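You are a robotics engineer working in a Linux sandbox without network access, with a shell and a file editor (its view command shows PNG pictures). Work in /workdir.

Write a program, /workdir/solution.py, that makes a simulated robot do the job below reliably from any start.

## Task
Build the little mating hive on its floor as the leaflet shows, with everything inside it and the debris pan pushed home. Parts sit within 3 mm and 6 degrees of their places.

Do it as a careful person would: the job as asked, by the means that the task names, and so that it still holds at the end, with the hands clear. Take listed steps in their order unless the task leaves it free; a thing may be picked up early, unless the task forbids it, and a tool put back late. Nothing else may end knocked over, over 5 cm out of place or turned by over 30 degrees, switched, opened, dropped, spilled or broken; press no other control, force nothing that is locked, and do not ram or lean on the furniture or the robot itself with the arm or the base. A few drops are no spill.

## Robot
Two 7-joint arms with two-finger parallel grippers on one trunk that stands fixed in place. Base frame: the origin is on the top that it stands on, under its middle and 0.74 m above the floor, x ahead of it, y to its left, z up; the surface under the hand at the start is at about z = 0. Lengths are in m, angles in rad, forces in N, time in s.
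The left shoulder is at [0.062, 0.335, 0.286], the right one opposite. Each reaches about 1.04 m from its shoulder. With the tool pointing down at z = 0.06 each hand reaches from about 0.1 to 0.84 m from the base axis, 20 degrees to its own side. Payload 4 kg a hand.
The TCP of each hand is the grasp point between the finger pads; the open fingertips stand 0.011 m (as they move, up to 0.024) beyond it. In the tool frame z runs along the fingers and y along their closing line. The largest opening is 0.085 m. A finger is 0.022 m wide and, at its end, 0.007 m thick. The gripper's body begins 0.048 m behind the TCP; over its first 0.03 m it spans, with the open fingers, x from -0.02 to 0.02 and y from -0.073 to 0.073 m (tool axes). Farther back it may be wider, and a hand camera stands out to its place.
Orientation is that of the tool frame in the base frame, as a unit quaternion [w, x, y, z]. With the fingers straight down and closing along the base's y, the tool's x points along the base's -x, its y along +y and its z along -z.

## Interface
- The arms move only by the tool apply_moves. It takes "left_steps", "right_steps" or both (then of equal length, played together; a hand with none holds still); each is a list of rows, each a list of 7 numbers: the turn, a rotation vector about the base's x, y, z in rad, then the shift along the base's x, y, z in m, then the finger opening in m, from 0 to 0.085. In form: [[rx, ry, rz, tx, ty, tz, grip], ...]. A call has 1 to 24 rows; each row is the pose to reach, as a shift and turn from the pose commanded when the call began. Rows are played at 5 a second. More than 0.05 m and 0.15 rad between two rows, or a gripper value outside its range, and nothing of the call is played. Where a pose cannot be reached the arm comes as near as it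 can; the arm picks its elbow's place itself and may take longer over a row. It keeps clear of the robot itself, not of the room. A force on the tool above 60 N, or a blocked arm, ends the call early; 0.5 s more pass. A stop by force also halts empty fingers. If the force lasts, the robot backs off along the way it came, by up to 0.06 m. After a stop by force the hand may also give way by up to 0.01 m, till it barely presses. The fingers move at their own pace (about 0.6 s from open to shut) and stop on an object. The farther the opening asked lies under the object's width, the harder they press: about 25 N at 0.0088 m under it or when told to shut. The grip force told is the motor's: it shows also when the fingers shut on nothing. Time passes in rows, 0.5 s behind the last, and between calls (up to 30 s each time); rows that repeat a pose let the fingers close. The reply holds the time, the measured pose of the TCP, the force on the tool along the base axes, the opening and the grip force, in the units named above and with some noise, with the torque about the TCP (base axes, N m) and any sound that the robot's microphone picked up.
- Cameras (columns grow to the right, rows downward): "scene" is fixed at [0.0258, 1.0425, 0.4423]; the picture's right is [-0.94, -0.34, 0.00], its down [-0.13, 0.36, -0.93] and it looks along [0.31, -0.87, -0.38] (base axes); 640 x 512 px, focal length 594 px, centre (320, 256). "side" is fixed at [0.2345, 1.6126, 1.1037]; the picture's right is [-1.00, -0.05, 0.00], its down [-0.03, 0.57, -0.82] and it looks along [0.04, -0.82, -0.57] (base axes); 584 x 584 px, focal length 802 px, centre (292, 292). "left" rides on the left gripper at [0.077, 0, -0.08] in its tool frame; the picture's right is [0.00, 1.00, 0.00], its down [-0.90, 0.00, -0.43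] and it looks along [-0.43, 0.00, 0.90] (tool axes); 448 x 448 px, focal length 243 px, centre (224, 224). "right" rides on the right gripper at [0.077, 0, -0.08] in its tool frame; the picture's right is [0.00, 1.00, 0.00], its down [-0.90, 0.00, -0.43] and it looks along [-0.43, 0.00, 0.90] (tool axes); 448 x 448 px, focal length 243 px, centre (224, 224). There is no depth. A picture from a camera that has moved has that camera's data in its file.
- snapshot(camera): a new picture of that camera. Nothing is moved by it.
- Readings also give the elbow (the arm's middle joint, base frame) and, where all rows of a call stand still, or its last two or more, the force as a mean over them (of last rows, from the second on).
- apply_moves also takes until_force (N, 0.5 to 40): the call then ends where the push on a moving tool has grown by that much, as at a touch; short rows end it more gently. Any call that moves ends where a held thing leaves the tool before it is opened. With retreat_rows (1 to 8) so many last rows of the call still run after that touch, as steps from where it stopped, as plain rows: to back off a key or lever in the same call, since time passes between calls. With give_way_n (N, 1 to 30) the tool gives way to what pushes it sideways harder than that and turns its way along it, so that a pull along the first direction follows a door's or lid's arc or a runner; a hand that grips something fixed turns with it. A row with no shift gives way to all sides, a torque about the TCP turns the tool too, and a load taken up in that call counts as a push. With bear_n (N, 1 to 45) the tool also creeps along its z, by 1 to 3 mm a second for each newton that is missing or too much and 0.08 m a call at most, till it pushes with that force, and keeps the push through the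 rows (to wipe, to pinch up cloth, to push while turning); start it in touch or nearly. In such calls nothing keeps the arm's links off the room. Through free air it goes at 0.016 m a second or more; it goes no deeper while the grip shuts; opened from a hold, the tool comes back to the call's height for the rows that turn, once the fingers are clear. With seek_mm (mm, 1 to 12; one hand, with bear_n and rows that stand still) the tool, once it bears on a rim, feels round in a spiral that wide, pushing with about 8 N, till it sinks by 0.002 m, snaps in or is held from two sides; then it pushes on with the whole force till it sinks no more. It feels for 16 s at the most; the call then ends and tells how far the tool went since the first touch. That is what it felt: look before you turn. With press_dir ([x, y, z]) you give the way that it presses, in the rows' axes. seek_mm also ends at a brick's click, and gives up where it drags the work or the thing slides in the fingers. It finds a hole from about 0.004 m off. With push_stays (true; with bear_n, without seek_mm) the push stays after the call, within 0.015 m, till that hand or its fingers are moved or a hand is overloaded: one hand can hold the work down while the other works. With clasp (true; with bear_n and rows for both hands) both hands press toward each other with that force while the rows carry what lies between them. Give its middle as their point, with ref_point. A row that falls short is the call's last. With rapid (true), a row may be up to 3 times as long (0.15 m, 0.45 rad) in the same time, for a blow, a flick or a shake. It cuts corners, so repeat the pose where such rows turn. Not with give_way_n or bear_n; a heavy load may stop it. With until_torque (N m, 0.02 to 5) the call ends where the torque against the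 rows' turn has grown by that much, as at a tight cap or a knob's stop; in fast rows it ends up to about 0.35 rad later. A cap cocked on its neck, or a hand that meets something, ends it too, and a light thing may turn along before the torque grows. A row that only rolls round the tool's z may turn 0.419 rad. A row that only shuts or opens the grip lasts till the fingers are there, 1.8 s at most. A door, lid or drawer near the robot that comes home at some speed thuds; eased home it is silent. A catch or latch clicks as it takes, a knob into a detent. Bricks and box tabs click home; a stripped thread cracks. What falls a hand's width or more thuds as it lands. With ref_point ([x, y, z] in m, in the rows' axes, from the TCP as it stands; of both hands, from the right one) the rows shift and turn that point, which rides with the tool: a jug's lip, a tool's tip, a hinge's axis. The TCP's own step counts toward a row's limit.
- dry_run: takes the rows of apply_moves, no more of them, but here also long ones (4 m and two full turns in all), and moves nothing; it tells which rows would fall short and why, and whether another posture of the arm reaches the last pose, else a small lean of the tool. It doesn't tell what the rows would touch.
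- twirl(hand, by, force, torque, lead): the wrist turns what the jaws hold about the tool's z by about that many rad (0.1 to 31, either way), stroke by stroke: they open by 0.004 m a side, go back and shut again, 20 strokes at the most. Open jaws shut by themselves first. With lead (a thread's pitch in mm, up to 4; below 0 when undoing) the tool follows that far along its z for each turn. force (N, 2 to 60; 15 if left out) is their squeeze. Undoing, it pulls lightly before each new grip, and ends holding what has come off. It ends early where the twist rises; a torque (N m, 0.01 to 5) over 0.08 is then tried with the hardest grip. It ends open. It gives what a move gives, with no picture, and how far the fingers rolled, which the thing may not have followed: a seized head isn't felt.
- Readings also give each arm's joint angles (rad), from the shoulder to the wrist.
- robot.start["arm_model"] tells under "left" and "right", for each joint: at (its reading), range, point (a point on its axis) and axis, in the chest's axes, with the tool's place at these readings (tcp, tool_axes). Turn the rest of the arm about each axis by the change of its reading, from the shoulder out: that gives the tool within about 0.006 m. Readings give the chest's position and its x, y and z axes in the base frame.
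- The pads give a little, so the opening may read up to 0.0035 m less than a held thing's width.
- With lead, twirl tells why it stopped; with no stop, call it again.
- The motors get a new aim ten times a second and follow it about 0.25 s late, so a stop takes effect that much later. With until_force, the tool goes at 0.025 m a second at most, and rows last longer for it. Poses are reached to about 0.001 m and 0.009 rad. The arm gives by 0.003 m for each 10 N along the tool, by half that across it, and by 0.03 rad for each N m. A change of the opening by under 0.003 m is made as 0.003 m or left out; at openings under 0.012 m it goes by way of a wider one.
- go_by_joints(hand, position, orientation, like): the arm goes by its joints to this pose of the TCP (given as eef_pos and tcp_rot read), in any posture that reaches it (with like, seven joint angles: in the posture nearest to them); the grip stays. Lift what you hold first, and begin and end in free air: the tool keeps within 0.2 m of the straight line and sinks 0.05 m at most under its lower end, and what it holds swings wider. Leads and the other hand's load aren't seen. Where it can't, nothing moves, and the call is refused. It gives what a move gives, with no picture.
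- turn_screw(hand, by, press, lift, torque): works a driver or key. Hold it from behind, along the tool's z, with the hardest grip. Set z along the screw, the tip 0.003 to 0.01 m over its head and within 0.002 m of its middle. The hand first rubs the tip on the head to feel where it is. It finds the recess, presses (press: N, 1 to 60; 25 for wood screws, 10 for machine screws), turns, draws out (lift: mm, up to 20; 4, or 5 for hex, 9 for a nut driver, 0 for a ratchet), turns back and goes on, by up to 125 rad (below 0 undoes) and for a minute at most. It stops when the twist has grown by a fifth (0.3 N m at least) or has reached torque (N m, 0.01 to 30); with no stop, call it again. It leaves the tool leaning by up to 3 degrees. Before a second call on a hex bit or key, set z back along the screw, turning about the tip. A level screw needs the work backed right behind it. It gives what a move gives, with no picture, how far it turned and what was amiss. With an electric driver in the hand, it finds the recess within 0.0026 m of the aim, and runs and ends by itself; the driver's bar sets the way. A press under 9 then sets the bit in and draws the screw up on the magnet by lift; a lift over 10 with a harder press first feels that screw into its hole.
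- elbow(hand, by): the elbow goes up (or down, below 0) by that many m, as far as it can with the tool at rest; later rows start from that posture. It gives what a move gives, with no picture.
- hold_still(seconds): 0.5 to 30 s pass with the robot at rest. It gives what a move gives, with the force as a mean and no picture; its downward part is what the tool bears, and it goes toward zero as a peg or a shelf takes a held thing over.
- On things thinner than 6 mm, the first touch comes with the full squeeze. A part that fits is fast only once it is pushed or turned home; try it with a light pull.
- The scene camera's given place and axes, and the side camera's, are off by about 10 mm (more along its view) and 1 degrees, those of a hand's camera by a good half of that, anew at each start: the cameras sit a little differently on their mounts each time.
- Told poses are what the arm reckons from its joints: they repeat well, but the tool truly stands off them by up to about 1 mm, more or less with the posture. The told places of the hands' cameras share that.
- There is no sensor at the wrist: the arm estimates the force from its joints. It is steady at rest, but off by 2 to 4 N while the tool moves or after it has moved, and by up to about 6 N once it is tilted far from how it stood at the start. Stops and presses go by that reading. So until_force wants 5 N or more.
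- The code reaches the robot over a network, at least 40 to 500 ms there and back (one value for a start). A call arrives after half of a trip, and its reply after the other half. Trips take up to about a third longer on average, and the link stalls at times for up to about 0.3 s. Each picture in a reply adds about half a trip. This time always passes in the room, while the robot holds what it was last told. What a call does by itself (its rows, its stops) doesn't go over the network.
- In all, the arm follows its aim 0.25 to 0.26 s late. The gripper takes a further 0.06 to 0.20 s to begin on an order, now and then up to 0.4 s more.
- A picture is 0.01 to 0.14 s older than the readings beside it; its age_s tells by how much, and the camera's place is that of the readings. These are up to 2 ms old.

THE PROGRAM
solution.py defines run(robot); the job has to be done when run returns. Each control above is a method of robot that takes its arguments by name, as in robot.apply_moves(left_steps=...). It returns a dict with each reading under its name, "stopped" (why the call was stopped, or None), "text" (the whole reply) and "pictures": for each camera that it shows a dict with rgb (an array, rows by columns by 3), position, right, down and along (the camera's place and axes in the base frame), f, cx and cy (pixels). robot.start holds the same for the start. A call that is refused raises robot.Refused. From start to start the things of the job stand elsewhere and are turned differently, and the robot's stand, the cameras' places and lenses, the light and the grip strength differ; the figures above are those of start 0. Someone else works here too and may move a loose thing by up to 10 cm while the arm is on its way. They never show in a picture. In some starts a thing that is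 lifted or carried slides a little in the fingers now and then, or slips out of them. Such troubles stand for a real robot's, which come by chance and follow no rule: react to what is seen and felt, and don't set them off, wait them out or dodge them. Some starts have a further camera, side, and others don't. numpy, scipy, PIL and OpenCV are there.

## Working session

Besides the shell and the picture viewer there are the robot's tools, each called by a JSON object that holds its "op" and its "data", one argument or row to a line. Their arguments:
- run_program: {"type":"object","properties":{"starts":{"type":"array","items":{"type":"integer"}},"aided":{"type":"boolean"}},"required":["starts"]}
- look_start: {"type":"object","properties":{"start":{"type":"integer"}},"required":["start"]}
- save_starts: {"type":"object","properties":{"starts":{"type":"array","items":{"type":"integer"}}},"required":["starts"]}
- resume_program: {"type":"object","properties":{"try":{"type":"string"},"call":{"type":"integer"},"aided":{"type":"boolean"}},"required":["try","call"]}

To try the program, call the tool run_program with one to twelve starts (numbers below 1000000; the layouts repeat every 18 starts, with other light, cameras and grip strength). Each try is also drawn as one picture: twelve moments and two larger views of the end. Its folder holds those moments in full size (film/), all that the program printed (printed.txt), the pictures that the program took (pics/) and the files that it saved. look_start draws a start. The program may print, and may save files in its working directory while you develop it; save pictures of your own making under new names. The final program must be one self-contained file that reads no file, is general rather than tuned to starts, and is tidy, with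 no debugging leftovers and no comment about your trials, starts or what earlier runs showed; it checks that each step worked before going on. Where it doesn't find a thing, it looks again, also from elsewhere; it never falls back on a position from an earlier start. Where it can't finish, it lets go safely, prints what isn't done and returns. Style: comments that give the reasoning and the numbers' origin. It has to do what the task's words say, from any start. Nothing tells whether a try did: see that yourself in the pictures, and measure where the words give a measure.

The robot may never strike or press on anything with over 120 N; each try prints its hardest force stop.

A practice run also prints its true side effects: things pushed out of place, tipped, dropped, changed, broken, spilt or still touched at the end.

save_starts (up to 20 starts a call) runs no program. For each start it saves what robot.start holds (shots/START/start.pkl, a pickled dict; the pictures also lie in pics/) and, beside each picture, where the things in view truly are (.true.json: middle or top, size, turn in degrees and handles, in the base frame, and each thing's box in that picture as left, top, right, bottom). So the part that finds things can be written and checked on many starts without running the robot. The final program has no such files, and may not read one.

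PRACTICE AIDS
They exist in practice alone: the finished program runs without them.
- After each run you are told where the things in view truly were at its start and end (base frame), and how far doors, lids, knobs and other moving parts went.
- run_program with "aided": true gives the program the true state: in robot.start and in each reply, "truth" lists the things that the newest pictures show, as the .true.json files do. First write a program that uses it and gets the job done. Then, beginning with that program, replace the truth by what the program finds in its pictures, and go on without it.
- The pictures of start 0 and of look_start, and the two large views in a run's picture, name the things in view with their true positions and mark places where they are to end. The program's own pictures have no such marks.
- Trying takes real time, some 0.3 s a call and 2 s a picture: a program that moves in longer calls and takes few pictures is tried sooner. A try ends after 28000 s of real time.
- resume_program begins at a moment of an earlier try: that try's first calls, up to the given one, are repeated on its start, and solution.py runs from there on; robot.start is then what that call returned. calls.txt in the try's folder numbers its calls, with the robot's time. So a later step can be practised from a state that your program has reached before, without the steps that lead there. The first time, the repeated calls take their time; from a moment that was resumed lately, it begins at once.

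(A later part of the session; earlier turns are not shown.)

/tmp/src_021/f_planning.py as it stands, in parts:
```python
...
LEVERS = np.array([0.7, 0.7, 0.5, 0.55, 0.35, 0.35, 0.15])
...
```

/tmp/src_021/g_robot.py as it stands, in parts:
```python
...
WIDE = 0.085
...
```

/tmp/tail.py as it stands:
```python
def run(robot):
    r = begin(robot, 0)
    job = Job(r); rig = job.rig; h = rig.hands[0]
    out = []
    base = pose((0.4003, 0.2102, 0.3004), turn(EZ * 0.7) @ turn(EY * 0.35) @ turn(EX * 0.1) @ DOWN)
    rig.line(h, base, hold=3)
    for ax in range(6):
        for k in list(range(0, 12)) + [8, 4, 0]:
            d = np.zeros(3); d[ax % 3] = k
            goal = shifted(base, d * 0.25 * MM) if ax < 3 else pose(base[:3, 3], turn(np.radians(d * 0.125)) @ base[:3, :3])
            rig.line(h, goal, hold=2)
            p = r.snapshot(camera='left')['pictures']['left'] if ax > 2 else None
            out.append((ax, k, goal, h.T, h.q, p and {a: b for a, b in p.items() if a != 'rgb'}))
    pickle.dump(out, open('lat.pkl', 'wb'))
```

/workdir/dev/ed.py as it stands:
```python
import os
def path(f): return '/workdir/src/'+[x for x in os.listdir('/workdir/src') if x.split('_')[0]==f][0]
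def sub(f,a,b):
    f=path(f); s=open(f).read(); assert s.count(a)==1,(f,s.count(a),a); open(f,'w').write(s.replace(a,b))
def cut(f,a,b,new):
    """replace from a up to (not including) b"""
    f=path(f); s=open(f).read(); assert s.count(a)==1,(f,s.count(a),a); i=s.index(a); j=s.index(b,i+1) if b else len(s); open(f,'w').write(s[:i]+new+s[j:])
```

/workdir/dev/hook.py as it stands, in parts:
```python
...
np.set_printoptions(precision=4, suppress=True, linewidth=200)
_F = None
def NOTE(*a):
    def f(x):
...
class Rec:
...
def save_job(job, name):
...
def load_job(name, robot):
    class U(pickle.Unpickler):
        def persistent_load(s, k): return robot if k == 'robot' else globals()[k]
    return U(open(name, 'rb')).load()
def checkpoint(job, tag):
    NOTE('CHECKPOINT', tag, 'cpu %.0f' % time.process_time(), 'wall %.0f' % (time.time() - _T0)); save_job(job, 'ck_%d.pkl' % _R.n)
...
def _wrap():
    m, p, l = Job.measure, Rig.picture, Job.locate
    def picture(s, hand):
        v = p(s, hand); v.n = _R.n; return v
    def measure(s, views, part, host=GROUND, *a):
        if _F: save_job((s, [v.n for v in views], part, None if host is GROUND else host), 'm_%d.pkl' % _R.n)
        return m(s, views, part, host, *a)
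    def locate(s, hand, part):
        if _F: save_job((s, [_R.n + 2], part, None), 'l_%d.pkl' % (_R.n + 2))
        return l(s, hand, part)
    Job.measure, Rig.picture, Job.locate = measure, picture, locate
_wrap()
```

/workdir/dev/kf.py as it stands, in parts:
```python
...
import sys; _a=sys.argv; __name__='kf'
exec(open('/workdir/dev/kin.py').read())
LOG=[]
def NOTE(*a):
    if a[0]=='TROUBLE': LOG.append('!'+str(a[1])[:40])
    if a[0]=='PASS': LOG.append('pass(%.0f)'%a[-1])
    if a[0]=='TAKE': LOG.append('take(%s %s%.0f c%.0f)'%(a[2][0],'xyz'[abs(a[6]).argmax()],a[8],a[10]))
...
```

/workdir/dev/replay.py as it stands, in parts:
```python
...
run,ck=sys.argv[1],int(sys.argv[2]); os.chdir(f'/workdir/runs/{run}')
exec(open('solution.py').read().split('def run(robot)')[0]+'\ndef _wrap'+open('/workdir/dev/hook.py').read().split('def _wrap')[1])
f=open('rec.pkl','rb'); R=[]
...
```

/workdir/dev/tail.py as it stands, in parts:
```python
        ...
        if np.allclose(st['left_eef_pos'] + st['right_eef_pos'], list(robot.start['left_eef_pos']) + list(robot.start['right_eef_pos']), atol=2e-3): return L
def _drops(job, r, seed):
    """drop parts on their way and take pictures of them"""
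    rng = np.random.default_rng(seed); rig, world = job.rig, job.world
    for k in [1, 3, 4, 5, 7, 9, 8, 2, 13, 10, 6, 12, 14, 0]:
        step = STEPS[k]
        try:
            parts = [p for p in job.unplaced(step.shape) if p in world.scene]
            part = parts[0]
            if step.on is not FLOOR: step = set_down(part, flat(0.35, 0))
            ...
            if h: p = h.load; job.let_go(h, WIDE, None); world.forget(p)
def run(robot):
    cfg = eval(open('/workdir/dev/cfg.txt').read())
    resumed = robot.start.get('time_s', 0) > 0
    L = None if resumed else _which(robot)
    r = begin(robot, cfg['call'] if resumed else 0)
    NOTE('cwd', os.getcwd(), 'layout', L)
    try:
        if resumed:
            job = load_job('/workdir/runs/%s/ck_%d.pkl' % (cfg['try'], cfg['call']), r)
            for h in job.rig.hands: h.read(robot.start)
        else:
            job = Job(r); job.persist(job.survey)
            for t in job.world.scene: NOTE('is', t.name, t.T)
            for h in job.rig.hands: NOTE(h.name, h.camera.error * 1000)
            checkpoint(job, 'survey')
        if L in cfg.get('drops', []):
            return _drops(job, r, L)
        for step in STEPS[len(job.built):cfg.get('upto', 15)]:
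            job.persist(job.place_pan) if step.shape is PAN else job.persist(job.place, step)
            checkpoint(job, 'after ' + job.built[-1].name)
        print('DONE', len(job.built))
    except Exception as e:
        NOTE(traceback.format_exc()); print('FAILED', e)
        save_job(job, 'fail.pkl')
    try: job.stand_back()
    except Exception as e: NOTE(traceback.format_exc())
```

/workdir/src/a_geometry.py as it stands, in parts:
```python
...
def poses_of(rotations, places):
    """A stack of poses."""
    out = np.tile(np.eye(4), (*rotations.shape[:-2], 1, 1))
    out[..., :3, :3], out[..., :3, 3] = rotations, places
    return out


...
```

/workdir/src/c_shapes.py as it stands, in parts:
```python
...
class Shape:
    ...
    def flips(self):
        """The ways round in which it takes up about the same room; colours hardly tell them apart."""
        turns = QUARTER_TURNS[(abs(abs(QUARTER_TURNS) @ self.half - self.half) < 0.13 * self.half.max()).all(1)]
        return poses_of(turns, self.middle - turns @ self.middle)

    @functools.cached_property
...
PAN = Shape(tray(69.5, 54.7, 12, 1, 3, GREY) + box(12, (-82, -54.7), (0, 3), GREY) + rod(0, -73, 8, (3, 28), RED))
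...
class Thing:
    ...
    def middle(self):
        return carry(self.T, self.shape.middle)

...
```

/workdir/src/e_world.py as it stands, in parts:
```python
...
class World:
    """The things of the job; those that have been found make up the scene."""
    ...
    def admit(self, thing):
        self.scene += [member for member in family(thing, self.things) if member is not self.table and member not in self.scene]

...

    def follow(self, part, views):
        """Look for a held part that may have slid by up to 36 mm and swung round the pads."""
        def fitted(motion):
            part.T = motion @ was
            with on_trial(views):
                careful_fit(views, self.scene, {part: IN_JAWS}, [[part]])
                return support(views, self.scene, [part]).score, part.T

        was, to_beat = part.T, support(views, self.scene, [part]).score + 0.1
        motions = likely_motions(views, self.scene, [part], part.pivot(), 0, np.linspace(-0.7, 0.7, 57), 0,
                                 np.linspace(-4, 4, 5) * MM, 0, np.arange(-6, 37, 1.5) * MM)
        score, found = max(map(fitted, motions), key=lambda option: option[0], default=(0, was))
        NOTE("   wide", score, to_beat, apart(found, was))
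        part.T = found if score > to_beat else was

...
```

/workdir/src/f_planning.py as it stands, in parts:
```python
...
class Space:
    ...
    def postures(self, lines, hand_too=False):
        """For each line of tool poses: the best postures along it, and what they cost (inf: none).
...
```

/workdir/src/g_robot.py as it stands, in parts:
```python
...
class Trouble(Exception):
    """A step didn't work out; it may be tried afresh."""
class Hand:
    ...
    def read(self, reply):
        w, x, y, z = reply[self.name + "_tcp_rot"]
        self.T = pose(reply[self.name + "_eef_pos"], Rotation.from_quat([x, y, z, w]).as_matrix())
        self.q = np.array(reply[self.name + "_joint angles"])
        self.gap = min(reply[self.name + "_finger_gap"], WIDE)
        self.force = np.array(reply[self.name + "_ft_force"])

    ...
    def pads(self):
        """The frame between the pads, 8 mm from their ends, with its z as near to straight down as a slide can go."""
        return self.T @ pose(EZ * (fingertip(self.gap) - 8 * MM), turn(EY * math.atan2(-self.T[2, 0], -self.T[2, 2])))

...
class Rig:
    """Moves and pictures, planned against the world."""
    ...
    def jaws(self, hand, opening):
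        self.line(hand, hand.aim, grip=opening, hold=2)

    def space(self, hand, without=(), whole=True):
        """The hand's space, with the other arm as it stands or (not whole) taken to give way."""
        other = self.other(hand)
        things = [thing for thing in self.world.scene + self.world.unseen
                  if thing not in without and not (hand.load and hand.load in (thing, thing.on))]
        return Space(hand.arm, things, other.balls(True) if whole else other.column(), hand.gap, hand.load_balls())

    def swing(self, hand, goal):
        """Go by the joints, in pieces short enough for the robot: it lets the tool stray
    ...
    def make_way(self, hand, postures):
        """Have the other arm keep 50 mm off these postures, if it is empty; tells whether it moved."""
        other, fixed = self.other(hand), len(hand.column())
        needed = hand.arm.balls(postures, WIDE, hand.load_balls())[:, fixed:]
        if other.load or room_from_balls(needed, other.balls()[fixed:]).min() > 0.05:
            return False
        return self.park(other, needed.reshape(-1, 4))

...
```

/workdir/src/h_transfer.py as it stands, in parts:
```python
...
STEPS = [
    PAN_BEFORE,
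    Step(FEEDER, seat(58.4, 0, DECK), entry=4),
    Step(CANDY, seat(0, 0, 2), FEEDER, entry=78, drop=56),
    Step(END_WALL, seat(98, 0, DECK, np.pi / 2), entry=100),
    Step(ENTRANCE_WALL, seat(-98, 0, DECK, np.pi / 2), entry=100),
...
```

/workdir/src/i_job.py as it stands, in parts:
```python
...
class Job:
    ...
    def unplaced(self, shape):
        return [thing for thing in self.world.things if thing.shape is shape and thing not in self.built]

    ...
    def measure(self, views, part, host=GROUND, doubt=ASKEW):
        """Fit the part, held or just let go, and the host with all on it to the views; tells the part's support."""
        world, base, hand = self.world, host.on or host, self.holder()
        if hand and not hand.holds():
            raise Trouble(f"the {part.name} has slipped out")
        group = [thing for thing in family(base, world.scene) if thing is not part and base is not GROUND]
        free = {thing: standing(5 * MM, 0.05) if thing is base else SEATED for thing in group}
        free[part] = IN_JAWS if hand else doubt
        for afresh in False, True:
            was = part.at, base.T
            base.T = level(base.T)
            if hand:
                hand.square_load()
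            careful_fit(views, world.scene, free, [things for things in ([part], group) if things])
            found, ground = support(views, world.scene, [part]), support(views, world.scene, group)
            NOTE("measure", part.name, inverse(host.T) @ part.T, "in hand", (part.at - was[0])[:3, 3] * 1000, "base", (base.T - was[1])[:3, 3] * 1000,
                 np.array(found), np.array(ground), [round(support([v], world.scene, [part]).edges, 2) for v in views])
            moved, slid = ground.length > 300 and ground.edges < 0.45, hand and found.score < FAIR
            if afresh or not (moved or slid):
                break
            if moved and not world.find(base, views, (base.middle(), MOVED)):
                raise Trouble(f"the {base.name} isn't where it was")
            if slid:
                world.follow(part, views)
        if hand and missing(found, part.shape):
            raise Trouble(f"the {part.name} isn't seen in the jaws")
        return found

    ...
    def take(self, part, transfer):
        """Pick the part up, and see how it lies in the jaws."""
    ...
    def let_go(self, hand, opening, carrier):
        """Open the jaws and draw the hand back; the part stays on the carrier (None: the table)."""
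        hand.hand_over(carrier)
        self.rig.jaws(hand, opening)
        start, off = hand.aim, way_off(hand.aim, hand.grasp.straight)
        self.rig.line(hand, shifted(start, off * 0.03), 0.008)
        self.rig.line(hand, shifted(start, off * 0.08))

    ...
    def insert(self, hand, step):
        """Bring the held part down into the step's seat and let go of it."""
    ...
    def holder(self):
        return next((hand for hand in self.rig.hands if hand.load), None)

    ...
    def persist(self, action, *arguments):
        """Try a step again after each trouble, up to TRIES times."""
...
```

```bash
cd /workdir && cat > /tmp/e5.py <<'E'
import sys; sys.path.insert(0,'/workdir/dev')
from ed import *
sub('c','''        return poses_of(turns, self.middle - turns @ self.middle)
''','''        # A board with battens on it is turned over about the board.
        heights = {round(z, 3) for z in (self.middle[2], self.middles[self.halves.prod(1).argmax(), 2])}
        return np.vstack([poses_of(turns, (np.eye(3) - turns) @ [*self.middle[:2], z]) for z in heights])
''')
sub('e','def follow(self, part, views):','def follow(self, part, views, swing):')
sub('e','swung round the pads."""','swung round the pads by up to this angle."""')
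sub('e','np.linspace(-0.7, 0.7, 57)','np.arange(-swing, swing, 0.025)')
sub('i','world.follow(part, views)','world.follow(part, views, 1.7 if hand.grasp.straight else 0.7)')
E
python3 /tmp/e5.py; python3 - <<'E'
s=open('/workdir/dev/tail.py').read()
i=s.index('def _drops'); j=s.index('def run(')
s=s[:i]+'''def _drops(job, r, seed, plan):
    """do some steps only; those listed as negative or -0.5 (pan) lose their part once on its way"""
    rng = np.random.default_rng(seed); rig, world = job.rig, job.world; armed = []; take = Job.take
    def dropping(s, part, tr):
        take(s, part, tr); hand = tr.hand
        if not armed or part.shape is not armed[0] or not tr.give: return
        armed.clear(); rig.make_way(hand, tr.give.postures)
        route = rig.space(hand).route(hand.q, tr.give.postures[-1], 0.45)
        if route: rig.swing(hand, hand.q + (route[0] - hand.q) * min(1, rng.uniform(0.03, 0.16) / np.linalg.norm((route[0] - hand.q) * LEVERS)))
        NOTE('DROP', part.name, part.T); g = hand.grip
        rig.jaws(hand, min(WIDE, hand.gap + 0.005)); rig.jaws(hand, g)
        raise Trouble('dropped on purpose')
    Job.take = dropping
    lf = Job.look_for
    def look_for(s, thing):
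        try: lf(s, thing)
        finally: NOTE('truth', [(t['name'], t['centre'], t['yaw'], t.get('tilt')) for t in r.truth if t.get('tilt', 0) > 3 or math.dist(t['centre'], thing.middle()) < 0.03], 'mine', thing.middle())
    Job.look_for = look_for
    job.persist(job.settle_floor)
    for k in plan:
        step = STEPS[int(abs(k))]; armed[:] = [step.shape] * (k < 0)
        try:
            job.persist(job.place_pan) if step.shape is PAN else job.persist(job.place, step)
            checkpoint(job, 'after ' + job.built[-1].name)
        except Exception as e:
            NOTE('SKIP', k, traceback.format_exc()[-400:]); save_job(job, 'fail_%d.pkl' % r.n); print('skip', k, e)
            h = job.holder()
            if h: job.let_go(h, WIDE, None)
            for p in job.unplaced(step.shape):
                if p.on is None: job.built.append(p); world.admit(p)
'''+s[j:]
s=s.replace("return _drops(job, r, L)","return _drops(job, r, L + cfg.get('seed', 0), cfg['drops'][L])")
open('/workdir/dev/tail.py','w').write(s)
s=open('/workdir/dev/hook.py').read()
s=s.replace("    Job.measure, Rig.picture, Job.locate = measure, picture, locate","""    h = World.hunt
    def hunt(s, part, views, reach):
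        if _F: save_job((_J[0], [v.n for v in views], part, None), 'h_%d.pkl' % _R.n)
        return h(s, part, views, reach)
    i = Job.__init__
    def init(s, robot): i(s, robot); _J[:] = [s]
    Job.measure, Rig.picture, Job.locate, World.hunt, Job.__init__ = measure, picture, locate, hunt, init""").replace("_F = None\n","_F = None; _J = [None]\n")
s=s.replace("    return U(open(name, 'rb')).load()","    _J[0] = U(open(name, 'rb')).load(); return _J[0]")
open('/workdir/dev/hook.py','w').write(s)
E
echo "{'upto':15,'drops':{0:[-1,-2,-3,-4,-5],1:[-1,-2,-4,-5,-3],6:[-1,-5,-6,-4,-3],5:[5,6,-7,-8,-9,-10],9:[5,-6,-7,-8,-9],13:[5,6,-9,-10,-7,-8],2:[-0.5,-1,-12,-13,-14],17:[-1,-8,-12,-13,-14]}}" > dev/cfg.txt; dev/mk.sh dev/tail.py
(timeout 500 python3 dev/sv.py 021_start0 021_start3 021_start7 > /tmp/sv0.txt 2>&1 & timeout 500 python3 dev/kf.py "[(1,1,'y',5),(1,9,'f',5),(1,7,'y',5),(7,5,'x',5),(7,8,'y',6),(3,1,'y',5),(3,9,'f',5),(11,4,'x',5)]" > /tmp/f0.txt 2>&1; wait); grep -v "slip rms\|sup" /tmp/sv0.txt | cut -c1-220; cat /tmp/f0.txt | cut -c1-200
```

```text
3035 solution.py
== 021_start0 12 cpu 14 16 7 missing []
    floor 0.3,-0.2 (0.75) board 0.7,1.6 (0.81) pan 1.2,1.2 (0.80) roof 1.9,1.2 (0.70) feede 2.2,-0.3 (0.84) candy 1.8,0.2 (0.80) block -0.1,2.2 (0.74) cell -0.4,1.9 (0.80)
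== 021_start3 12 cpu 11 19 9 missing []
    floor -0.4,0.5 (0.74) board -0.8,0.2 (0.79) pan -0.2,0.5 (0.75) roof -2.6,1.3 (0.67) feede 0.3,1.5 (0.85) candy -0.3,0.9 (0.77) block -1.1,0.4 (0.75) cell -0.9,1.0 (0.68)
== 021_start7 12 cpu 7 18 9 missing []
    floor 0.5,0.1 (0.74) board 1.3,0.7 (0.82) pan 0.7,0.2 (0.78) roof 1.0,0.9 (0.88) feede 0.2,-1.3 (0.81) candy -0.1,0.7 (0.82) block 2.2,1.8 (0.72) cell 2.2,1.4 (0.57)
(1, 1, 'y', 5) feeder [ 0.37 -0.21] EXC oices).items()}
                        ~~~~~~~^^^^^^^^^^^^^^^^^^^^^^^^^^^^^^^^^^^^^^^^^^^^^^^^^^^^^^^^^^^^^
  File "/workdir/src/h_transfer.py", line 136, in takings
    high = fits(rig, hand, part, raised(at, [0, 0.07, 0.15]), choices, TO_TAKE)
  File "/workdir/src/h_transfer.py", line 86, in fits
    space = rig.space(hand, [part], whole=False)
  File "/workdir/src/g_robot.py", line 129, in space
    things = [thing for thing in self.world.scene + self.world.unseen
                                                    ^^^^^^^^^^^^^^^^^
AttributeError: 'World' object has no attribute 'unseen'
 0s 
(1, 9, 'f', 5) frame [ 0.35 -0.06] EXC oices).items()}
                        ~~~~~~~^^^^^^^^^^^^^^^^^^^^^^^^^^^^^^^^^^^^^^^^^^^^^^^^^^^^^^^^^^^^^
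  File "/workdir/src/h_transfer.py", line 136, in takings
    high = fits(rig, hand, part, raised(at, [0, 0.07, 0.15]), choices, TO_TAKE)
  File "/workdir/src/h_transfer.py", line 86, in fits
    space = rig.space(hand, [part], whole=False)
  File "/workdir/src/g_robot.py", line 129, in space
    things = [thing for thing in self.world.scene + self.world.unseen
                                                    ^^^^^^^^^^^^^^^^^
AttributeError: 'World' object has no attribute 'unseen'
 0s 
(1, 7, 'y', 5) excluder [ 0.17 -0.32] EXC oices).items()}
                        ~~~~~~~^^^^^^^^^^^^^^^^^^^^^^^^^^^^^^^^^^^^^^^^^^^^^^^^^^^^^^^^^^^^^
  File "/workdir/src/h_transfer.py", line 136, in takings
    high = fits(rig, hand, part, raised(at, [0, 0.07, 0.15]), choices, TO_TAKE)
  File "/workdir/src/h_transfer.py", line 86, in fits
    space = rig.space(hand, [part], whole=False)
  File "/workdir/src/g_robot.py", line 129, in space
    things = [thing for thing in self.world.scene + self.world.unseen
                                                    ^^^^^^^^^^^^^^^^^
AttributeError: 'World' object has no attribute 'unseen'
 0s 
(7, 5, 'x', 5) side wall [0.47 0.23] EXC oices).items()}
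                        ~~~~~~~^^^^^^^^^^^^^^^^^^^^^^^^^^^^^^^^^^^^^^^^^^^^^^^^^^^^^^^^^^^^^
  File "/workdir/src/h_transfer.py", line 136, in takings
    high = fits(rig, hand, part, raised(at, [0, 0.07, 0.15]), choices, TO_TAKE)
  File "/workdir/src/h_transfer.py", line 86, in fits
    space = rig.space(hand, [part], whole=False)
  File "/workdir/src/g_robot.py", line 129, in space
    things = [thing for thing in self.world.scene + self.world.unseen
                                                    ^^^^^^^^^^^^^^^^^
AttributeError: 'World' object has no attribute 'unseen'
 0s 
(7, 8, 'y', 6) entrance block [0.77 0.08] EXC oices).items()}
                        ~~~~~~~^^^^^^^^^^^^^^^^^^^^^^^^^^^^^^^^^^^^^^^^^^^^^^^^^^^^^^^^^^^^^
  File "/workdir/src/h_transfer.py", line 136, in takings
    high = fits(rig, hand, part, raised(at, [0, 0.07, 0.15]), choices, TO_TAKE)
  File "/workdir/src/h_transfer.py", line 86, in fits
    space = rig.space(hand, [part], whole=False)
  File "/workdir/src/g_robot.py", line 129, in space
    things = [thing for thing in self.world.scene + self.world.unseen
                                                    ^^^^^^^^^^^^^^^^^
AttributeError: 'World' object has no attribute 'unseen'
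 0s 
(3, 1, 'y', 5) feeder [0.73 0.11] EXC oices).items()}
                        ~~~~~~~^^^^^^^^^^^^^^^^^^^^^^^^^^^^^^^^^^^^^^^^^^^^^^^^^^^^^^^^^^^^^
  File "/workdir/src/h_transfer.py", line 136, in takings
    high = fits(rig, hand, part, raised(at, [0, 0.07, 0.15]), choices, TO_TAKE)
  File "/workdir/src/h_transfer.py", line 86, in fits
    space = rig.space(hand, [part], whole=False)
  File "/workdir/src/g_robot.py", line 129, in space
    things = [thing for thing in self.world.scene + self.world.unseen
                                                    ^^^^^^^^^^^^^^^^^
AttributeError: 'World' object has no attribute 'unseen'
 0s 
(3, 9, 'f', 5) frame [ 0.52 -0.3 ] EXC oices).items()}
                        ~~~~~~~^^^^^^^^^^^^^^^^^^^^^^^^^^^^^^^^^^^^^^^^^^^^^^^^^^^^^^^^^^^^^
  File "/workdir/src/h_transfer.py", line 136, in takings
    high = fits(rig, hand, part, raised(at, [0, 0.07, 0.15]), choices, TO_TAKE)
  File "/workdir/src/h_transfer.py", line 86, in fits
    space = rig.space(hand, [part], whole=False)
  File "/workdir/src/g_robot.py", line 129, in space
    things = [thing for thing in self.world.scene + self.world.unseen
                                                    ^^^^^^^^^^^^^^^^^
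AttributeError: 'World' object has no attribute 'unseen'
 0s 
(11, 4, 'x', 5) entrance wall [0.75 0.33] EXC oices).items()}
                        ~~~~~~~^^^^^^^^^^^^^^^^^^^^^^^^^^^^^^^^^^^^^^^^^^^^^^^^^^^^^^^^^^^^^
  File "/workdir/src/h_transfer.py", line 136, in takings
    high = fits(rig, hand, part, raised(at, [0, 0.07, 0.15]), choices, TO_TAKE)
  File "/workdir/src/h_transfer.py", line 86, in fits
    space = rig.space(hand, [part], whole=False)
  File "/workdir/src/g_robot.py", line 129, in space
    things = [thing for thing in self.world.scene + self.world.unseen
                                                    ^^^^^^^^^^^^^^^^^
AttributeError: 'World' object has no attribute 'unseen'
 0s 
```

```bash
cd /workdir && echo "World.unseen=[]" >> dev/off.py && timeout 400 python3 dev/kf.py "[(1,1,'y',5),(1,9,'f',5),(1,7,'y',5),(7,5,'x',5),(3,1,'y',5),(3,9,'f',5)]" 2>&1 | cut -c1-200 | head -12; cp -r src /tmp/src_022; cat dev/n.sh
```

```text
(1, 1, 'y', 5) feeder [ 0.37 -0.21] GAVE UP 25s !no hand can bring the feeder to its plac !no hand can bring the feeder to its plac !no hand can bring the feeder to its plac
(1, 9, 'f', 5) frame [ 0.35 -0.06] ok 11s take(l z32 c13) pass(8)
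(1, 7, 'y', 5) excluder [ 0.17 -0.32] ok 6s take(l z32 c14) pass(7)
(7, 5, 'x', 5) side wall [0.47 0.23] ok 11s take(l x36 c14) pass(7)
(3, 1, 'y', 5) feeder [0.73 0.11] ok 5s take(l y26 c11)
(3, 9, 'f', 5) frame [ 0.52 -0.3 ] ok 10s take(r z32 c13) pass(8)
#!/bin/bash
# usage: n.sh run [from-call] [to-call]
awk -v a=${2:-43} -v b=${3:-99999} '{n=substr($1,2)+0} n>=a && n<=b' /workdir/runs/$1/notes.txt | grep -v "confirm\|home_in\|^\[[0-9]*\] is " | sed 's/np.float64//g; s/np.int64//g; s/the commanded pose now.*//; s/the force on the tool changed by as much as was asked/force/' | python3 -c "
import sys,re
for l in sys.stdin: print(re.sub(r' +',' ',re.sub(r'(\d\.\d\d)\d+',r'\1',l.rstrip()))[:230])"
```

{"op": "run_program", "data": {
  "starts": [0,1,6,5,9,13,2,17],
  "aided": true
}}

```text
start 0: the program ran to its end; ended at 5207 s after 1437 calls; force stops 0; side effects: none; picture: runs/022_start0/film.png
truly, at the start (base frame, m): hive floor middle [0.215, 0.003, 0.067], turned -96.0 degrees; debris pan middle [0.434, -0.05, 0.014], turned -172.0 degrees; notched side wall middle [0.294, 0.271, 0.058], turned -73.0 degrees; notched side wall middle [0.336, 0.284, 0.058], turned -73.0 degrees; entrance wall middle [0.209, 0.245, 0.058], turned -73.0 degrees; end wall middle [0.252, 0.258, 0.058], turned -73.0 degrees; wax frame middle [0.268, -0.276, 0.051], turned -95.0 degrees; wax frame middle [0.272, -0.23, 0.051], turned -95.0 degrees; wax frame middle [0.276, -0.184, 0.051], turned -95.0 degrees; queen excluder middle [0.264, -0.322, 0.057], turned -95.0 degrees; feeder middle [0.419, -0.348, 0.04], turned -87.0 degrees; bee candy middle [0.148, -0.403, 0.017], turned 115.0 degrees; crown board middle [0.516, 0.369, 0.011], turned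 -78.0 degrees; queen cell middle [0.207, 0.49, 0.022], turned -45.0 degrees; entrance block middle [0.387, 0.61, 0.012], turned -5.0 degrees; hive roof middle [0.454, -0.533, 0.029], turned -177.0 degrees
truly, at the end (base frame, m): hive floor middle [0.384, 0.096, 0.067], turned 15.0 degrees; debris pan middle [0.434, -0.05, 0.014], turned -172.0 degrees; notched side wall middle [0.323, 0.281, 0.058], turned -71.0 degrees; notched side wall middle [0.369, 0.297, 0.058], turned -71.0 degrees; entrance wall middle [0.305, 0.075, 0.076], turned -75.0 degrees; end wall middle [0.316, 0.264, 0.058], turned -71.0 degrees; wax frame middle [0.268, -0.276, 0.051], turned -95.0 degrees; wax frame middle [0.272, -0.23, 0.051], turned -95.0 degrees; wax frame middle [0.276, -0.184, 0.051], turned -95.0 degrees; queen excluder middle [0.264, -0.322, 0.057], turned -95.0 degrees; feeder middle [0.457, 0.115, 0.066], turned 15.0 degrees; bee candy middle [0.456, 0.112, 0.047], turned 17.0 degrees; crown board middle [0.516, 0.369, 0.011], turned -78.0 degrees; queen cell middle [0.207, 0.49, 0.022], turned -45.0 degrees; entrance block middle [0.387, 0.61, 0.012], turned -5.0 degrees; hive roof middle [0.454, -0.535, 0.029], turned -177.0 degrees
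skip -3 not found: end wall
skip -5 the side wall has moved

start 1: the program ran to its end; ended at 1136 s after 459 calls; force stops 0; side effects: hive candy was dropped, not set down; hive side was dropped, not set down; hive feeder was dropped, not set down; picture: runs/022_start1/film.png
truly, at the start (base frame, m): hive floor middle [0.243, 0.09, 0.067], turned 87.0 degrees; debris pan middle [0.448, 0.322, 0.014], turned -95.0 degrees; notched side wall middle [0.264, 0.388, 0.058], turned -94.0 degrees; notched side wall middle [0.308, 0.385, 0.058], turned -94.0 degrees; entrance wall middle [0.176, 0.394, 0.058], turned -94.0 degrees; end wall middle [0.22, 0.391, 0.058], turned -94.0 degrees; wax frame middle [0.231, -0.194, 0.051], turned -97.0 degrees; wax frame middle [0.237, -0.148, 0.051], turned -97.0 degrees; wax frame middle [0.243, -0.103, 0.051], turned -97.0 degrees; queen excluder middle [0.226, -0.24, 0.057], turned -97.0 degrees; feeder middle [0.404, -0.157, 0.04], turned -4.0 degrees; bee candy middle [0.026, -0.139, 0.017], turned 146.0 degrees; crown board middle [0.417, 0.634, 0.011], turned 85.0 degrees; queen cell middle [0.395, 0.429, 0.022], turned 115.0 degrees; entrance block middle [0.205, 0.581, 0.012], turned -60.0 degrees; hive roof middle [0.53, -0.422, 0.029], turned -108.0 degrees
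truly, at the end (base frame, m): hive floor middle [0.243, 0.09, 0.067], turned 87.0 degrees; debris pan middle [0.448, 0.322, 0.014], turned -95.0 degrees; notched side wall middle [0.267, 0.388, 0.058], turned -95.0 degrees; notched side wall middle [0.185, 0.109, 0.076], turned 87.0 degrees; entrance wall middle [0.238, 0.008, 0.076], turned -3.0 degrees; end wall middle [0.228, 0.592, 0.02], turned 99.0 degrees; wax frame middle [0.231, -0.194, 0.051], turned -97.0 degrees; wax frame middle [0.237, -0.148, 0.051], turned -97.0 degrees; wax frame middle [0.243, -0.103, 0.051], turned -97.0 degrees; queen excluder middle [0.226, -0.24, 0.057], turned -97.0 degrees; feeder middle [0.247, 0.164, 0.066], turned -93.0 degrees; bee candy middle [0.246, 0.165, 0.047], turned -92.0 degrees; crown board middle [0.417, 0.634, 0.011], turned 85.0 degrees; queen cell middle [0.41, 0.438, 0.008], turned 121.0 degrees; entrance block middle [0.18, 0.575, 0.013], turned -53.0 degrees; hive roof middle [0.53, -0.422, 0.029], turned -108.0 degrees
skip -3 no hand can bring the end wall to its place

start 6: the program ran to its end; ended at 1246 s after 566 calls; force stops 0; side effects: none; picture: runs/022_start6/film.png
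truly, at the start (base frame, m): hive floor middle [0.126, 0.176, 0.067], turned 171.0 degrees; debris pan middle [0.454, 0.246, 0.014], turned -19.0 degrees; notched side wall middle [0.293, 0.452, 0.058], turned -86.0 degrees; notched side wall middle [0.337, 0.455, 0.058], turned -86.0 degrees; entrance wall middle [0.205, 0.446, 0.058], turned -86.0 degrees; end wall middle [0.249, 0.449, 0.058], turned -86.0 degrees; wax frame middle [0.159, -0.077, 0.051], turned -91.0 degrees; wax frame middle [0.159, -0.031, 0.051], turned -91.0 degrees; wax frame middle [0.16, 0.015, 0.051], turned -91.0 degrees; queen excluder middle [0.158, -0.123, 0.057], turned -91.0 degrees; feeder middle [0.065, -0.205, 0.04], turned 83.0 degrees; bee candy middle [0.328, -0.125, 0.017], turned 13.0 degrees; crown board middle [0.345, 0.712, 0.011], turned 87.0 degrees; queen cell middle [0.521, 0.475, 0.022], turned -80.0 degrees; entrance block middle [0.088, 0.724, 0.012], turned 46.0 degrees; hive roof middle [0.437, -0.274, 0.029], turned 177.0 degrees
truly, at the end (base frame, m): hive floor middle [0.392, 0.024, 0.067], turned -180.0 degrees; debris pan middle [0.454, 0.246, 0.014], turned -19.0 degrees; notched side wall middle [0.375, 0.082, 0.076], turned -180.0 degrees; notched side wall middle [0.376, -0.034, 0.076], turned -180.0 degrees; entrance wall middle [0.473, 0.024, 0.076], turned -90.0 degrees; end wall middle [0.277, 0.024, 0.076], turned 90.0 degrees; wax frame middle [0.159, -0.077, 0.051], turned -91.0 degrees; wax frame middle [0.159, -0.031, 0.051], turned -91.0 degrees; wax frame middle [0.16, 0.015, 0.051], turned -91.0 degrees; queen excluder middle [0.158, -0.123, 0.057], turned -91.0 degrees; feeder middle [0.318, 0.023, 0.066], turned 0.0 degrees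; bee candy middle [0.328, -0.125, 0.017], turned 13.0 degrees; crown board middle [0.345, 0.712, 0.011], turned 87.0 degrees; queen cell middle [0.521, 0.475, 0.022], turned -80.0 degrees; entrance block middle [0.088, 0.724, 0.012], turned 46.0 degrees; hive roof middle [0.437, -0.274, 0.029], turned 177.0 degrees

start 5: the program ran to its end; ended at 1365 s after 617 calls; force stops 0; side effects: none; picture: runs/022_start5/film.png
truly, at the start (base frame, m): hive floor middle [0.225, -0.116, 0.067], turned 96.0 degrees; debris pan middle [0.486, -0.08, 0.014], turned -86.0 degrees; notched side wall middle [0.224, 0.146, 0.058], turned -101.0 degrees; notched side wall middle [0.267, 0.138, 0.058], turned -101.0 degrees; entrance wall middle [0.137, 0.162, 0.058], turned -101.0 degrees; end wall middle [0.181, 0.154, 0.058], turned -101.0 degrees; wax frame middle [0.232, -0.373, 0.051], turned -90.0 degrees; wax frame middle [0.232, -0.327, 0.051], turned -90.0 degrees; wax frame middle [0.232, -0.281, 0.051], turned -90.0 degrees; queen excluder middle [0.232, -0.419, 0.057], turned -90.0 degrees; feeder middle [0.434, -0.397, 0.04], turned 77.0 degrees; bee candy middle [0.07, -0.205, 0.017], turned 161.0 degrees; crown board middle [0.532, 0.288, 0.011], turned -143.0 degrees; queen cell middle [0.187, 0.387, 0.022], turned 73.0 degrees; entrance block middle [0.22, 0.525, 0.012], turned 2.0 degrees; hive roof middle [0.447, -0.657, 0.029], turned -2.0 degrees
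truly, at the end (base frame, m): hive floor middle [0.225, -0.116, 0.067], turned 96.0 degrees; debris pan middle [0.486, -0.08, 0.014], turned -86.0 degrees; notched side wall middle [0.282, -0.093, 0.076], turned 96.0 degrees; notched side wall middle [0.166, -0.105, 0.076], turned 95.0 degrees; entrance wall middle [0.137, 0.162, 0.058], turned -101.0 degrees; end wall middle [0.181, 0.154, 0.058], turned -101.0 degrees; wax frame middle [0.232, -0.373, 0.051], turned -90.0 degrees; wax frame middle [0.227, -0.132, 0.082], turned 96.0 degrees; wax frame middle [0.224, -0.099, 0.082], turned -84.0 degrees; queen excluder middle [0.221, -0.076, 0.076], turned 95.0 degrees; feeder middle [0.443, -0.399, 0.04], turned 74.0 degrees; bee candy middle [0.07, -0.205, 0.017], turned 161.0 degrees; crown board middle [0.532, 0.288, 0.011], turned -143.0 degrees; queen cell middle [0.187, 0.387, 0.022], turned 73.0 degrees; entrance block middle [0.235, -0.208, 0.038], turned 96.0 degrees; hive roof middle [0.447, -0.657, 0.029], turned -2.0 degrees

start 9: the program ran to its end; ended at 1345 s after 532 calls; force stops 0; side effects: none; picture: runs/022_start9/film.png
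truly, at the start (base frame, m): hive floor middle [0.213, 0.01, 0.067], turned 96.0 degrees; debris pan middle [0.403, -0.046, 0.014], turned -164.0 degrees; notched side wall middle [0.237, 0.291, 0.058], turned -92.0 degrees; notched side wall middle [0.281, 0.289, 0.058], turned -92.0 degrees; entrance wall middle [0.149, 0.294, 0.058], turned -92.0 degrees; end wall middle [0.193, 0.292, 0.058], turned -92.0 degrees; wax frame middle [0.236, -0.284, 0.051], turned -92.0 degrees; wax frame middle [0.238, -0.238, 0.051], turned -92.0 degrees; wax frame middle [0.239, -0.192, 0.051], turned -92.0 degrees; queen excluder middle [0.234, -0.33, 0.057], turned -92.0 degrees; feeder middle [0.433, -0.246, 0.04], turned -73.0 degrees; bee candy middle [0.377, -0.335, 0.017], turned -109.0 degrees; crown board middle [0.386, 0.548, 0.011], turned 142.0 degrees; queen cell middle [0.508, 0.377, 0.022], turned 67.0 degrees; entrance block middle [0.062, 0.43, 0.012], turned 21.0 degrees; hive roof middle [0.476, -0.514, 0.029], turned 137.0 degrees
truly, at the end (base frame, m): hive floor middle [0.213, 0.009, 0.067], turned 96.0 degrees; debris pan middle [0.403, -0.046, 0.014], turned -164.0 degrees; notched side wall middle [0.154, 0.019, 0.076], turned 96.0 degrees; notched side wall middle [0.269, 0.032, 0.076], turned 96.0 degrees; entrance wall middle [0.149, 0.294, 0.058], turned -92.0 degrees; end wall middle [0.193, 0.292, 0.058], turned -92.0 degrees; wax frame middle [0.236, -0.284, 0.051], turned -92.0 degrees; wax frame middle [0.238, -0.238, 0.051], turned -92.0 degrees; wax frame middle [0.211, 0.025, 0.082], turned -84.0 degrees; queen excluder middle [0.209, 0.049, 0.076], turned -84.0 degrees; feeder middle [0.433, -0.246, 0.04], turned -73.0 degrees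; bee candy middle [0.377, -0.335, 0.017], turned -109.0 degrees; crown board middle [0.386, 0.548, 0.011], turned 142.0 degrees; queen cell middle [0.508, 0.377, 0.022], turned 67.0 degrees; entrance block middle [0.224, -0.079, 0.038], turned 96.0 degrees; hive roof middle [0.476, -0.514, 0.029], turned 137.0 degrees

start 13: the program ran to its end; ended at 1437 s after 565 calls; force stops 0; side effects: none; picture: runs/022_start13/film.png
truly, at the start (base frame, m): hive floor middle [0.206, -0.236, 0.067], turned 90.0 degrees; debris pan middle [0.412, -0.239, 0.014], turned -88.0 degrees; notched side wall middle [0.2, 0.026, 0.058], turned -85.0 degrees; notched side wall middle [0.244, 0.03, 0.058], turned -85.0 degrees; entrance wall middle [0.113, 0.018, 0.058], turned -85.0 degrees; end wall middle [0.157, 0.022, 0.058], turned -85.0 degrees; wax frame middle [0.254, -0.491, 0.051], turned -92.0 degrees; wax frame middle [0.256, -0.445, 0.051], turned -92.0 degrees; wax frame middle [0.258, -0.399, 0.051], turned -92.0 degrees; queen excluder middle [0.252, -0.537, 0.057], turned -92.0 degrees; feeder middle [-0.002, -0.522, 0.04], turned -152.0 degrees; bee candy middle [0.183, -0.744, 0.017], turned 134.0 degrees; crown board middle [0.256, 0.287, 0.011], turned -94.0 degrees; queen cell middle [0.392, -0.094, 0.022], turned -116.0 degrees; entrance block middle [0.131, 0.236, 0.012], turned -29.0 degrees; hive roof middle [0.457, -0.718, 0.029], turned 49.0 degrees
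truly, at the end (base frame, m): hive floor middle [0.442, 0.025, 0.067], turned -180.0 degrees; debris pan middle [0.412, -0.239, 0.014], turned -88.0 degrees; notched side wall middle [0.425, 0.083, 0.076], turned -180.0 degrees; notched side wall middle [0.425, -0.032, 0.076], turned 180.0 degrees; entrance wall middle [0.113, 0.018, 0.058], turned -85.0 degrees; end wall middle [0.157, 0.022, 0.058], turned -85.0 degrees; wax frame middle [0.426, 0.025, 0.082], turned 0.0 degrees; wax frame middle [0.458, 0.025, 0.082], turned 0.0 degrees; wax frame middle [0.257, -0.412, 0.05], turned -92.0 degrees; queen excluder middle [0.586, -0.57, 0.049], turned -101.0 degrees; feeder middle [-0.002, -0.522, 0.04], turned -152.0 degrees; bee candy middle [0.183, -0.744, 0.017], turned 134.0 degrees; crown board middle [0.256, 0.287, 0.011], turned -94.0 degrees; queen cell middle [0.392, -0.094, 0.022], turned -116.0 degrees; entrance block middle [0.534, 0.026, 0.038], turned 0.0 degrees; hive roof middle [0.457, -0.718, 0.029], turned 49.0 degrees
skip -7 no hand can bring the excluder to its place

start 2: the program ran to its end; ended at 1723 s after 647 calls; force stops 0; side effects: hive roof was dropped, not set down; hive feeder was dropped, not set down; hive drawer was dropped, not set down; picture: runs/022_start2/film.png
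truly, at the start (base frame, m): hive floor middle [0.217, 0.03, 0.067], turned 172.0 degrees; debris pan middle [0.433, 0.214, 0.014], turned -5.0 degrees; notched side wall middle [0.262, 0.276, 0.058], turned -94.0 degrees; notched side wall middle [0.305, 0.272, 0.058], turned -94.0 degrees; entrance wall middle [0.174, 0.282, 0.058], turned -94.0 degrees; end wall middle [0.218, 0.279, 0.058], turned -94.0 degrees; wax frame middle [0.261, -0.216, 0.051], turned -78.0 degrees; wax frame middle [0.251, -0.171, 0.051], turned -78.0 degrees; wax frame middle [0.241, -0.126, 0.051], turned -78.0 degrees; queen excluder middle [0.271, -0.261, 0.057], turned -78.0 degrees; feeder middle [0.195, -0.509, 0.04], turned -108.0 degrees; bee candy middle [0.261, -0.407, 0.017], turned 70.0 degrees; crown board middle [0.372, 0.547, 0.011], turned -42.0 degrees; queen cell middle [0.435, 0.392, 0.022], turned 7.0 degrees; entrance block middle [0.051, 0.443, 0.012], turned -59.0 degrees; hive roof middle [0.472, -0.459, 0.029], turned 96.0 degrees
truly, at the end (base frame, m): hive floor middle [0.408, 0.052, 0.067], turned 0.0 degrees; debris pan middle [0.425, 0.029, 0.018], turned 0.0 degrees; notched side wall middle [0.262, 0.276, 0.058], turned -94.0 degrees; notched side wall middle [0.305, 0.272, 0.058], turned -94.0 degrees; entrance wall middle [0.174, 0.282, 0.058], turned -94.0 degrees; end wall middle [0.218, 0.279, 0.058], turned -94.0 degrees; wax frame middle [0.261, -0.216, 0.051], turned -78.0 degrees; wax frame middle [0.251, -0.171, 0.051], turned -78.0 degrees; wax frame middle [0.241, -0.126, 0.051], turned -78.0 degrees; queen excluder middle [0.271, -0.261, 0.057], turned -78.0 degrees; feeder middle [0.251, -0.657, 0.023], turned 93.0 degrees; bee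 candy middle [0.261, -0.407, 0.017], turned 70.0 degrees; crown board middle [0.425, 0.051, 0.137], turned 0.0 degrees; queen cell middle [0.375, 0.051, 0.124], turned 177.0 degrees; entrance block middle [0.051, 0.443, 0.012], turned -59.0 degrees; hive roof middle [0.425, 0.053, 0.147], turned -180.0 degrees
skip -1 no hand can bring the feeder to its place

start 17: the program ran to its end; ended at 1871 s after 898 calls; force stops 0; side effects: hive roof was dropped, not set down; hive feeder was dropped, not set down; hive crown was dropped, not set down; picture: runs/022_start17/film.png
truly, at the start (base frame, m): hive floor middle [0.253, 0.039, 0.067], turned 72.0 degrees; debris pan middle [0.491, 0.179, 0.014], turned 172.0 degrees; notched side wall middle [0.276, 0.292, 0.058], turned -89.0 degrees; notched side wall middle [0.32, 0.293, 0.058], turned -89.0 degrees; entrance wall middle [0.188, 0.291, 0.058], turned -89.0 degrees; end wall middle [0.232, 0.292, 0.058], turned -89.0 degrees; wax frame middle [0.296, -0.261, 0.051], turned -89.0 degrees; wax frame middle [0.295, -0.215, 0.051], turned -89.0 degrees; wax frame middle [0.294, -0.169, 0.051], turned -89.0 degrees; queen excluder middle [0.296, -0.307, 0.057], turned -89.0 degrees; feeder middle [0.113, -0.487, 0.04], turned -133.0 degrees; bee candy middle [0.217, -0.549, 0.017], turned -34.0 degrees; crown board middle [0.491, 0.392, 0.011], turned 91.0 degrees; queen cell middle [0.333, 0.519, 0.022], turned -154.0 degrees; entrance block middle [0.186, 0.52, 0.012], turned 24.0 degrees; hive roof middle [0.468, -0.509, 0.029], turned -106.0 degrees
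truly, at the end (base frame, m): hive floor middle [0.253, 0.039, 0.067], turned 72.0 degrees; debris pan middle [0.491, 0.179, 0.014], turned 172.0 degrees; notched side wall middle [0.276, 0.292, 0.058], turned -89.0 degrees; notched side wall middle [0.32, 0.293, 0.058], turned -89.0 degrees; entrance wall middle [0.188, 0.291, 0.058], turned -89.0 degrees; end wall middle [0.232, 0.292, 0.058], turned -89.0 degrees; wax frame middle [0.296, -0.261, 0.051], turned -89.0 degrees; wax frame middle [0.295, -0.215, 0.051], turned -89.0 degrees; wax frame middle [0.294, -0.169, 0.051], turned -89.0 degrees; queen excluder middle [0.296, -0.307, 0.057], turned -89.0 degrees; feeder middle [0.13, -0.677, 0.023], turned 93.0 degrees; bee candy middle [0.217, -0.549, 0.017], turned -34.0 degrees; crown board middle [0.258, 0.054, 0.137], turned 72.0 degrees; queen cell middle [0.243, 0.008, 0.124], turned -48.0 degrees; entrance block middle [0.223, -0.05, 0.038], turned 72.0 degrees; hive roof middle [0.258, 0.053, 0.147], turned -108.0 degrees
skip -1 no hand can bring the feeder to its place
```

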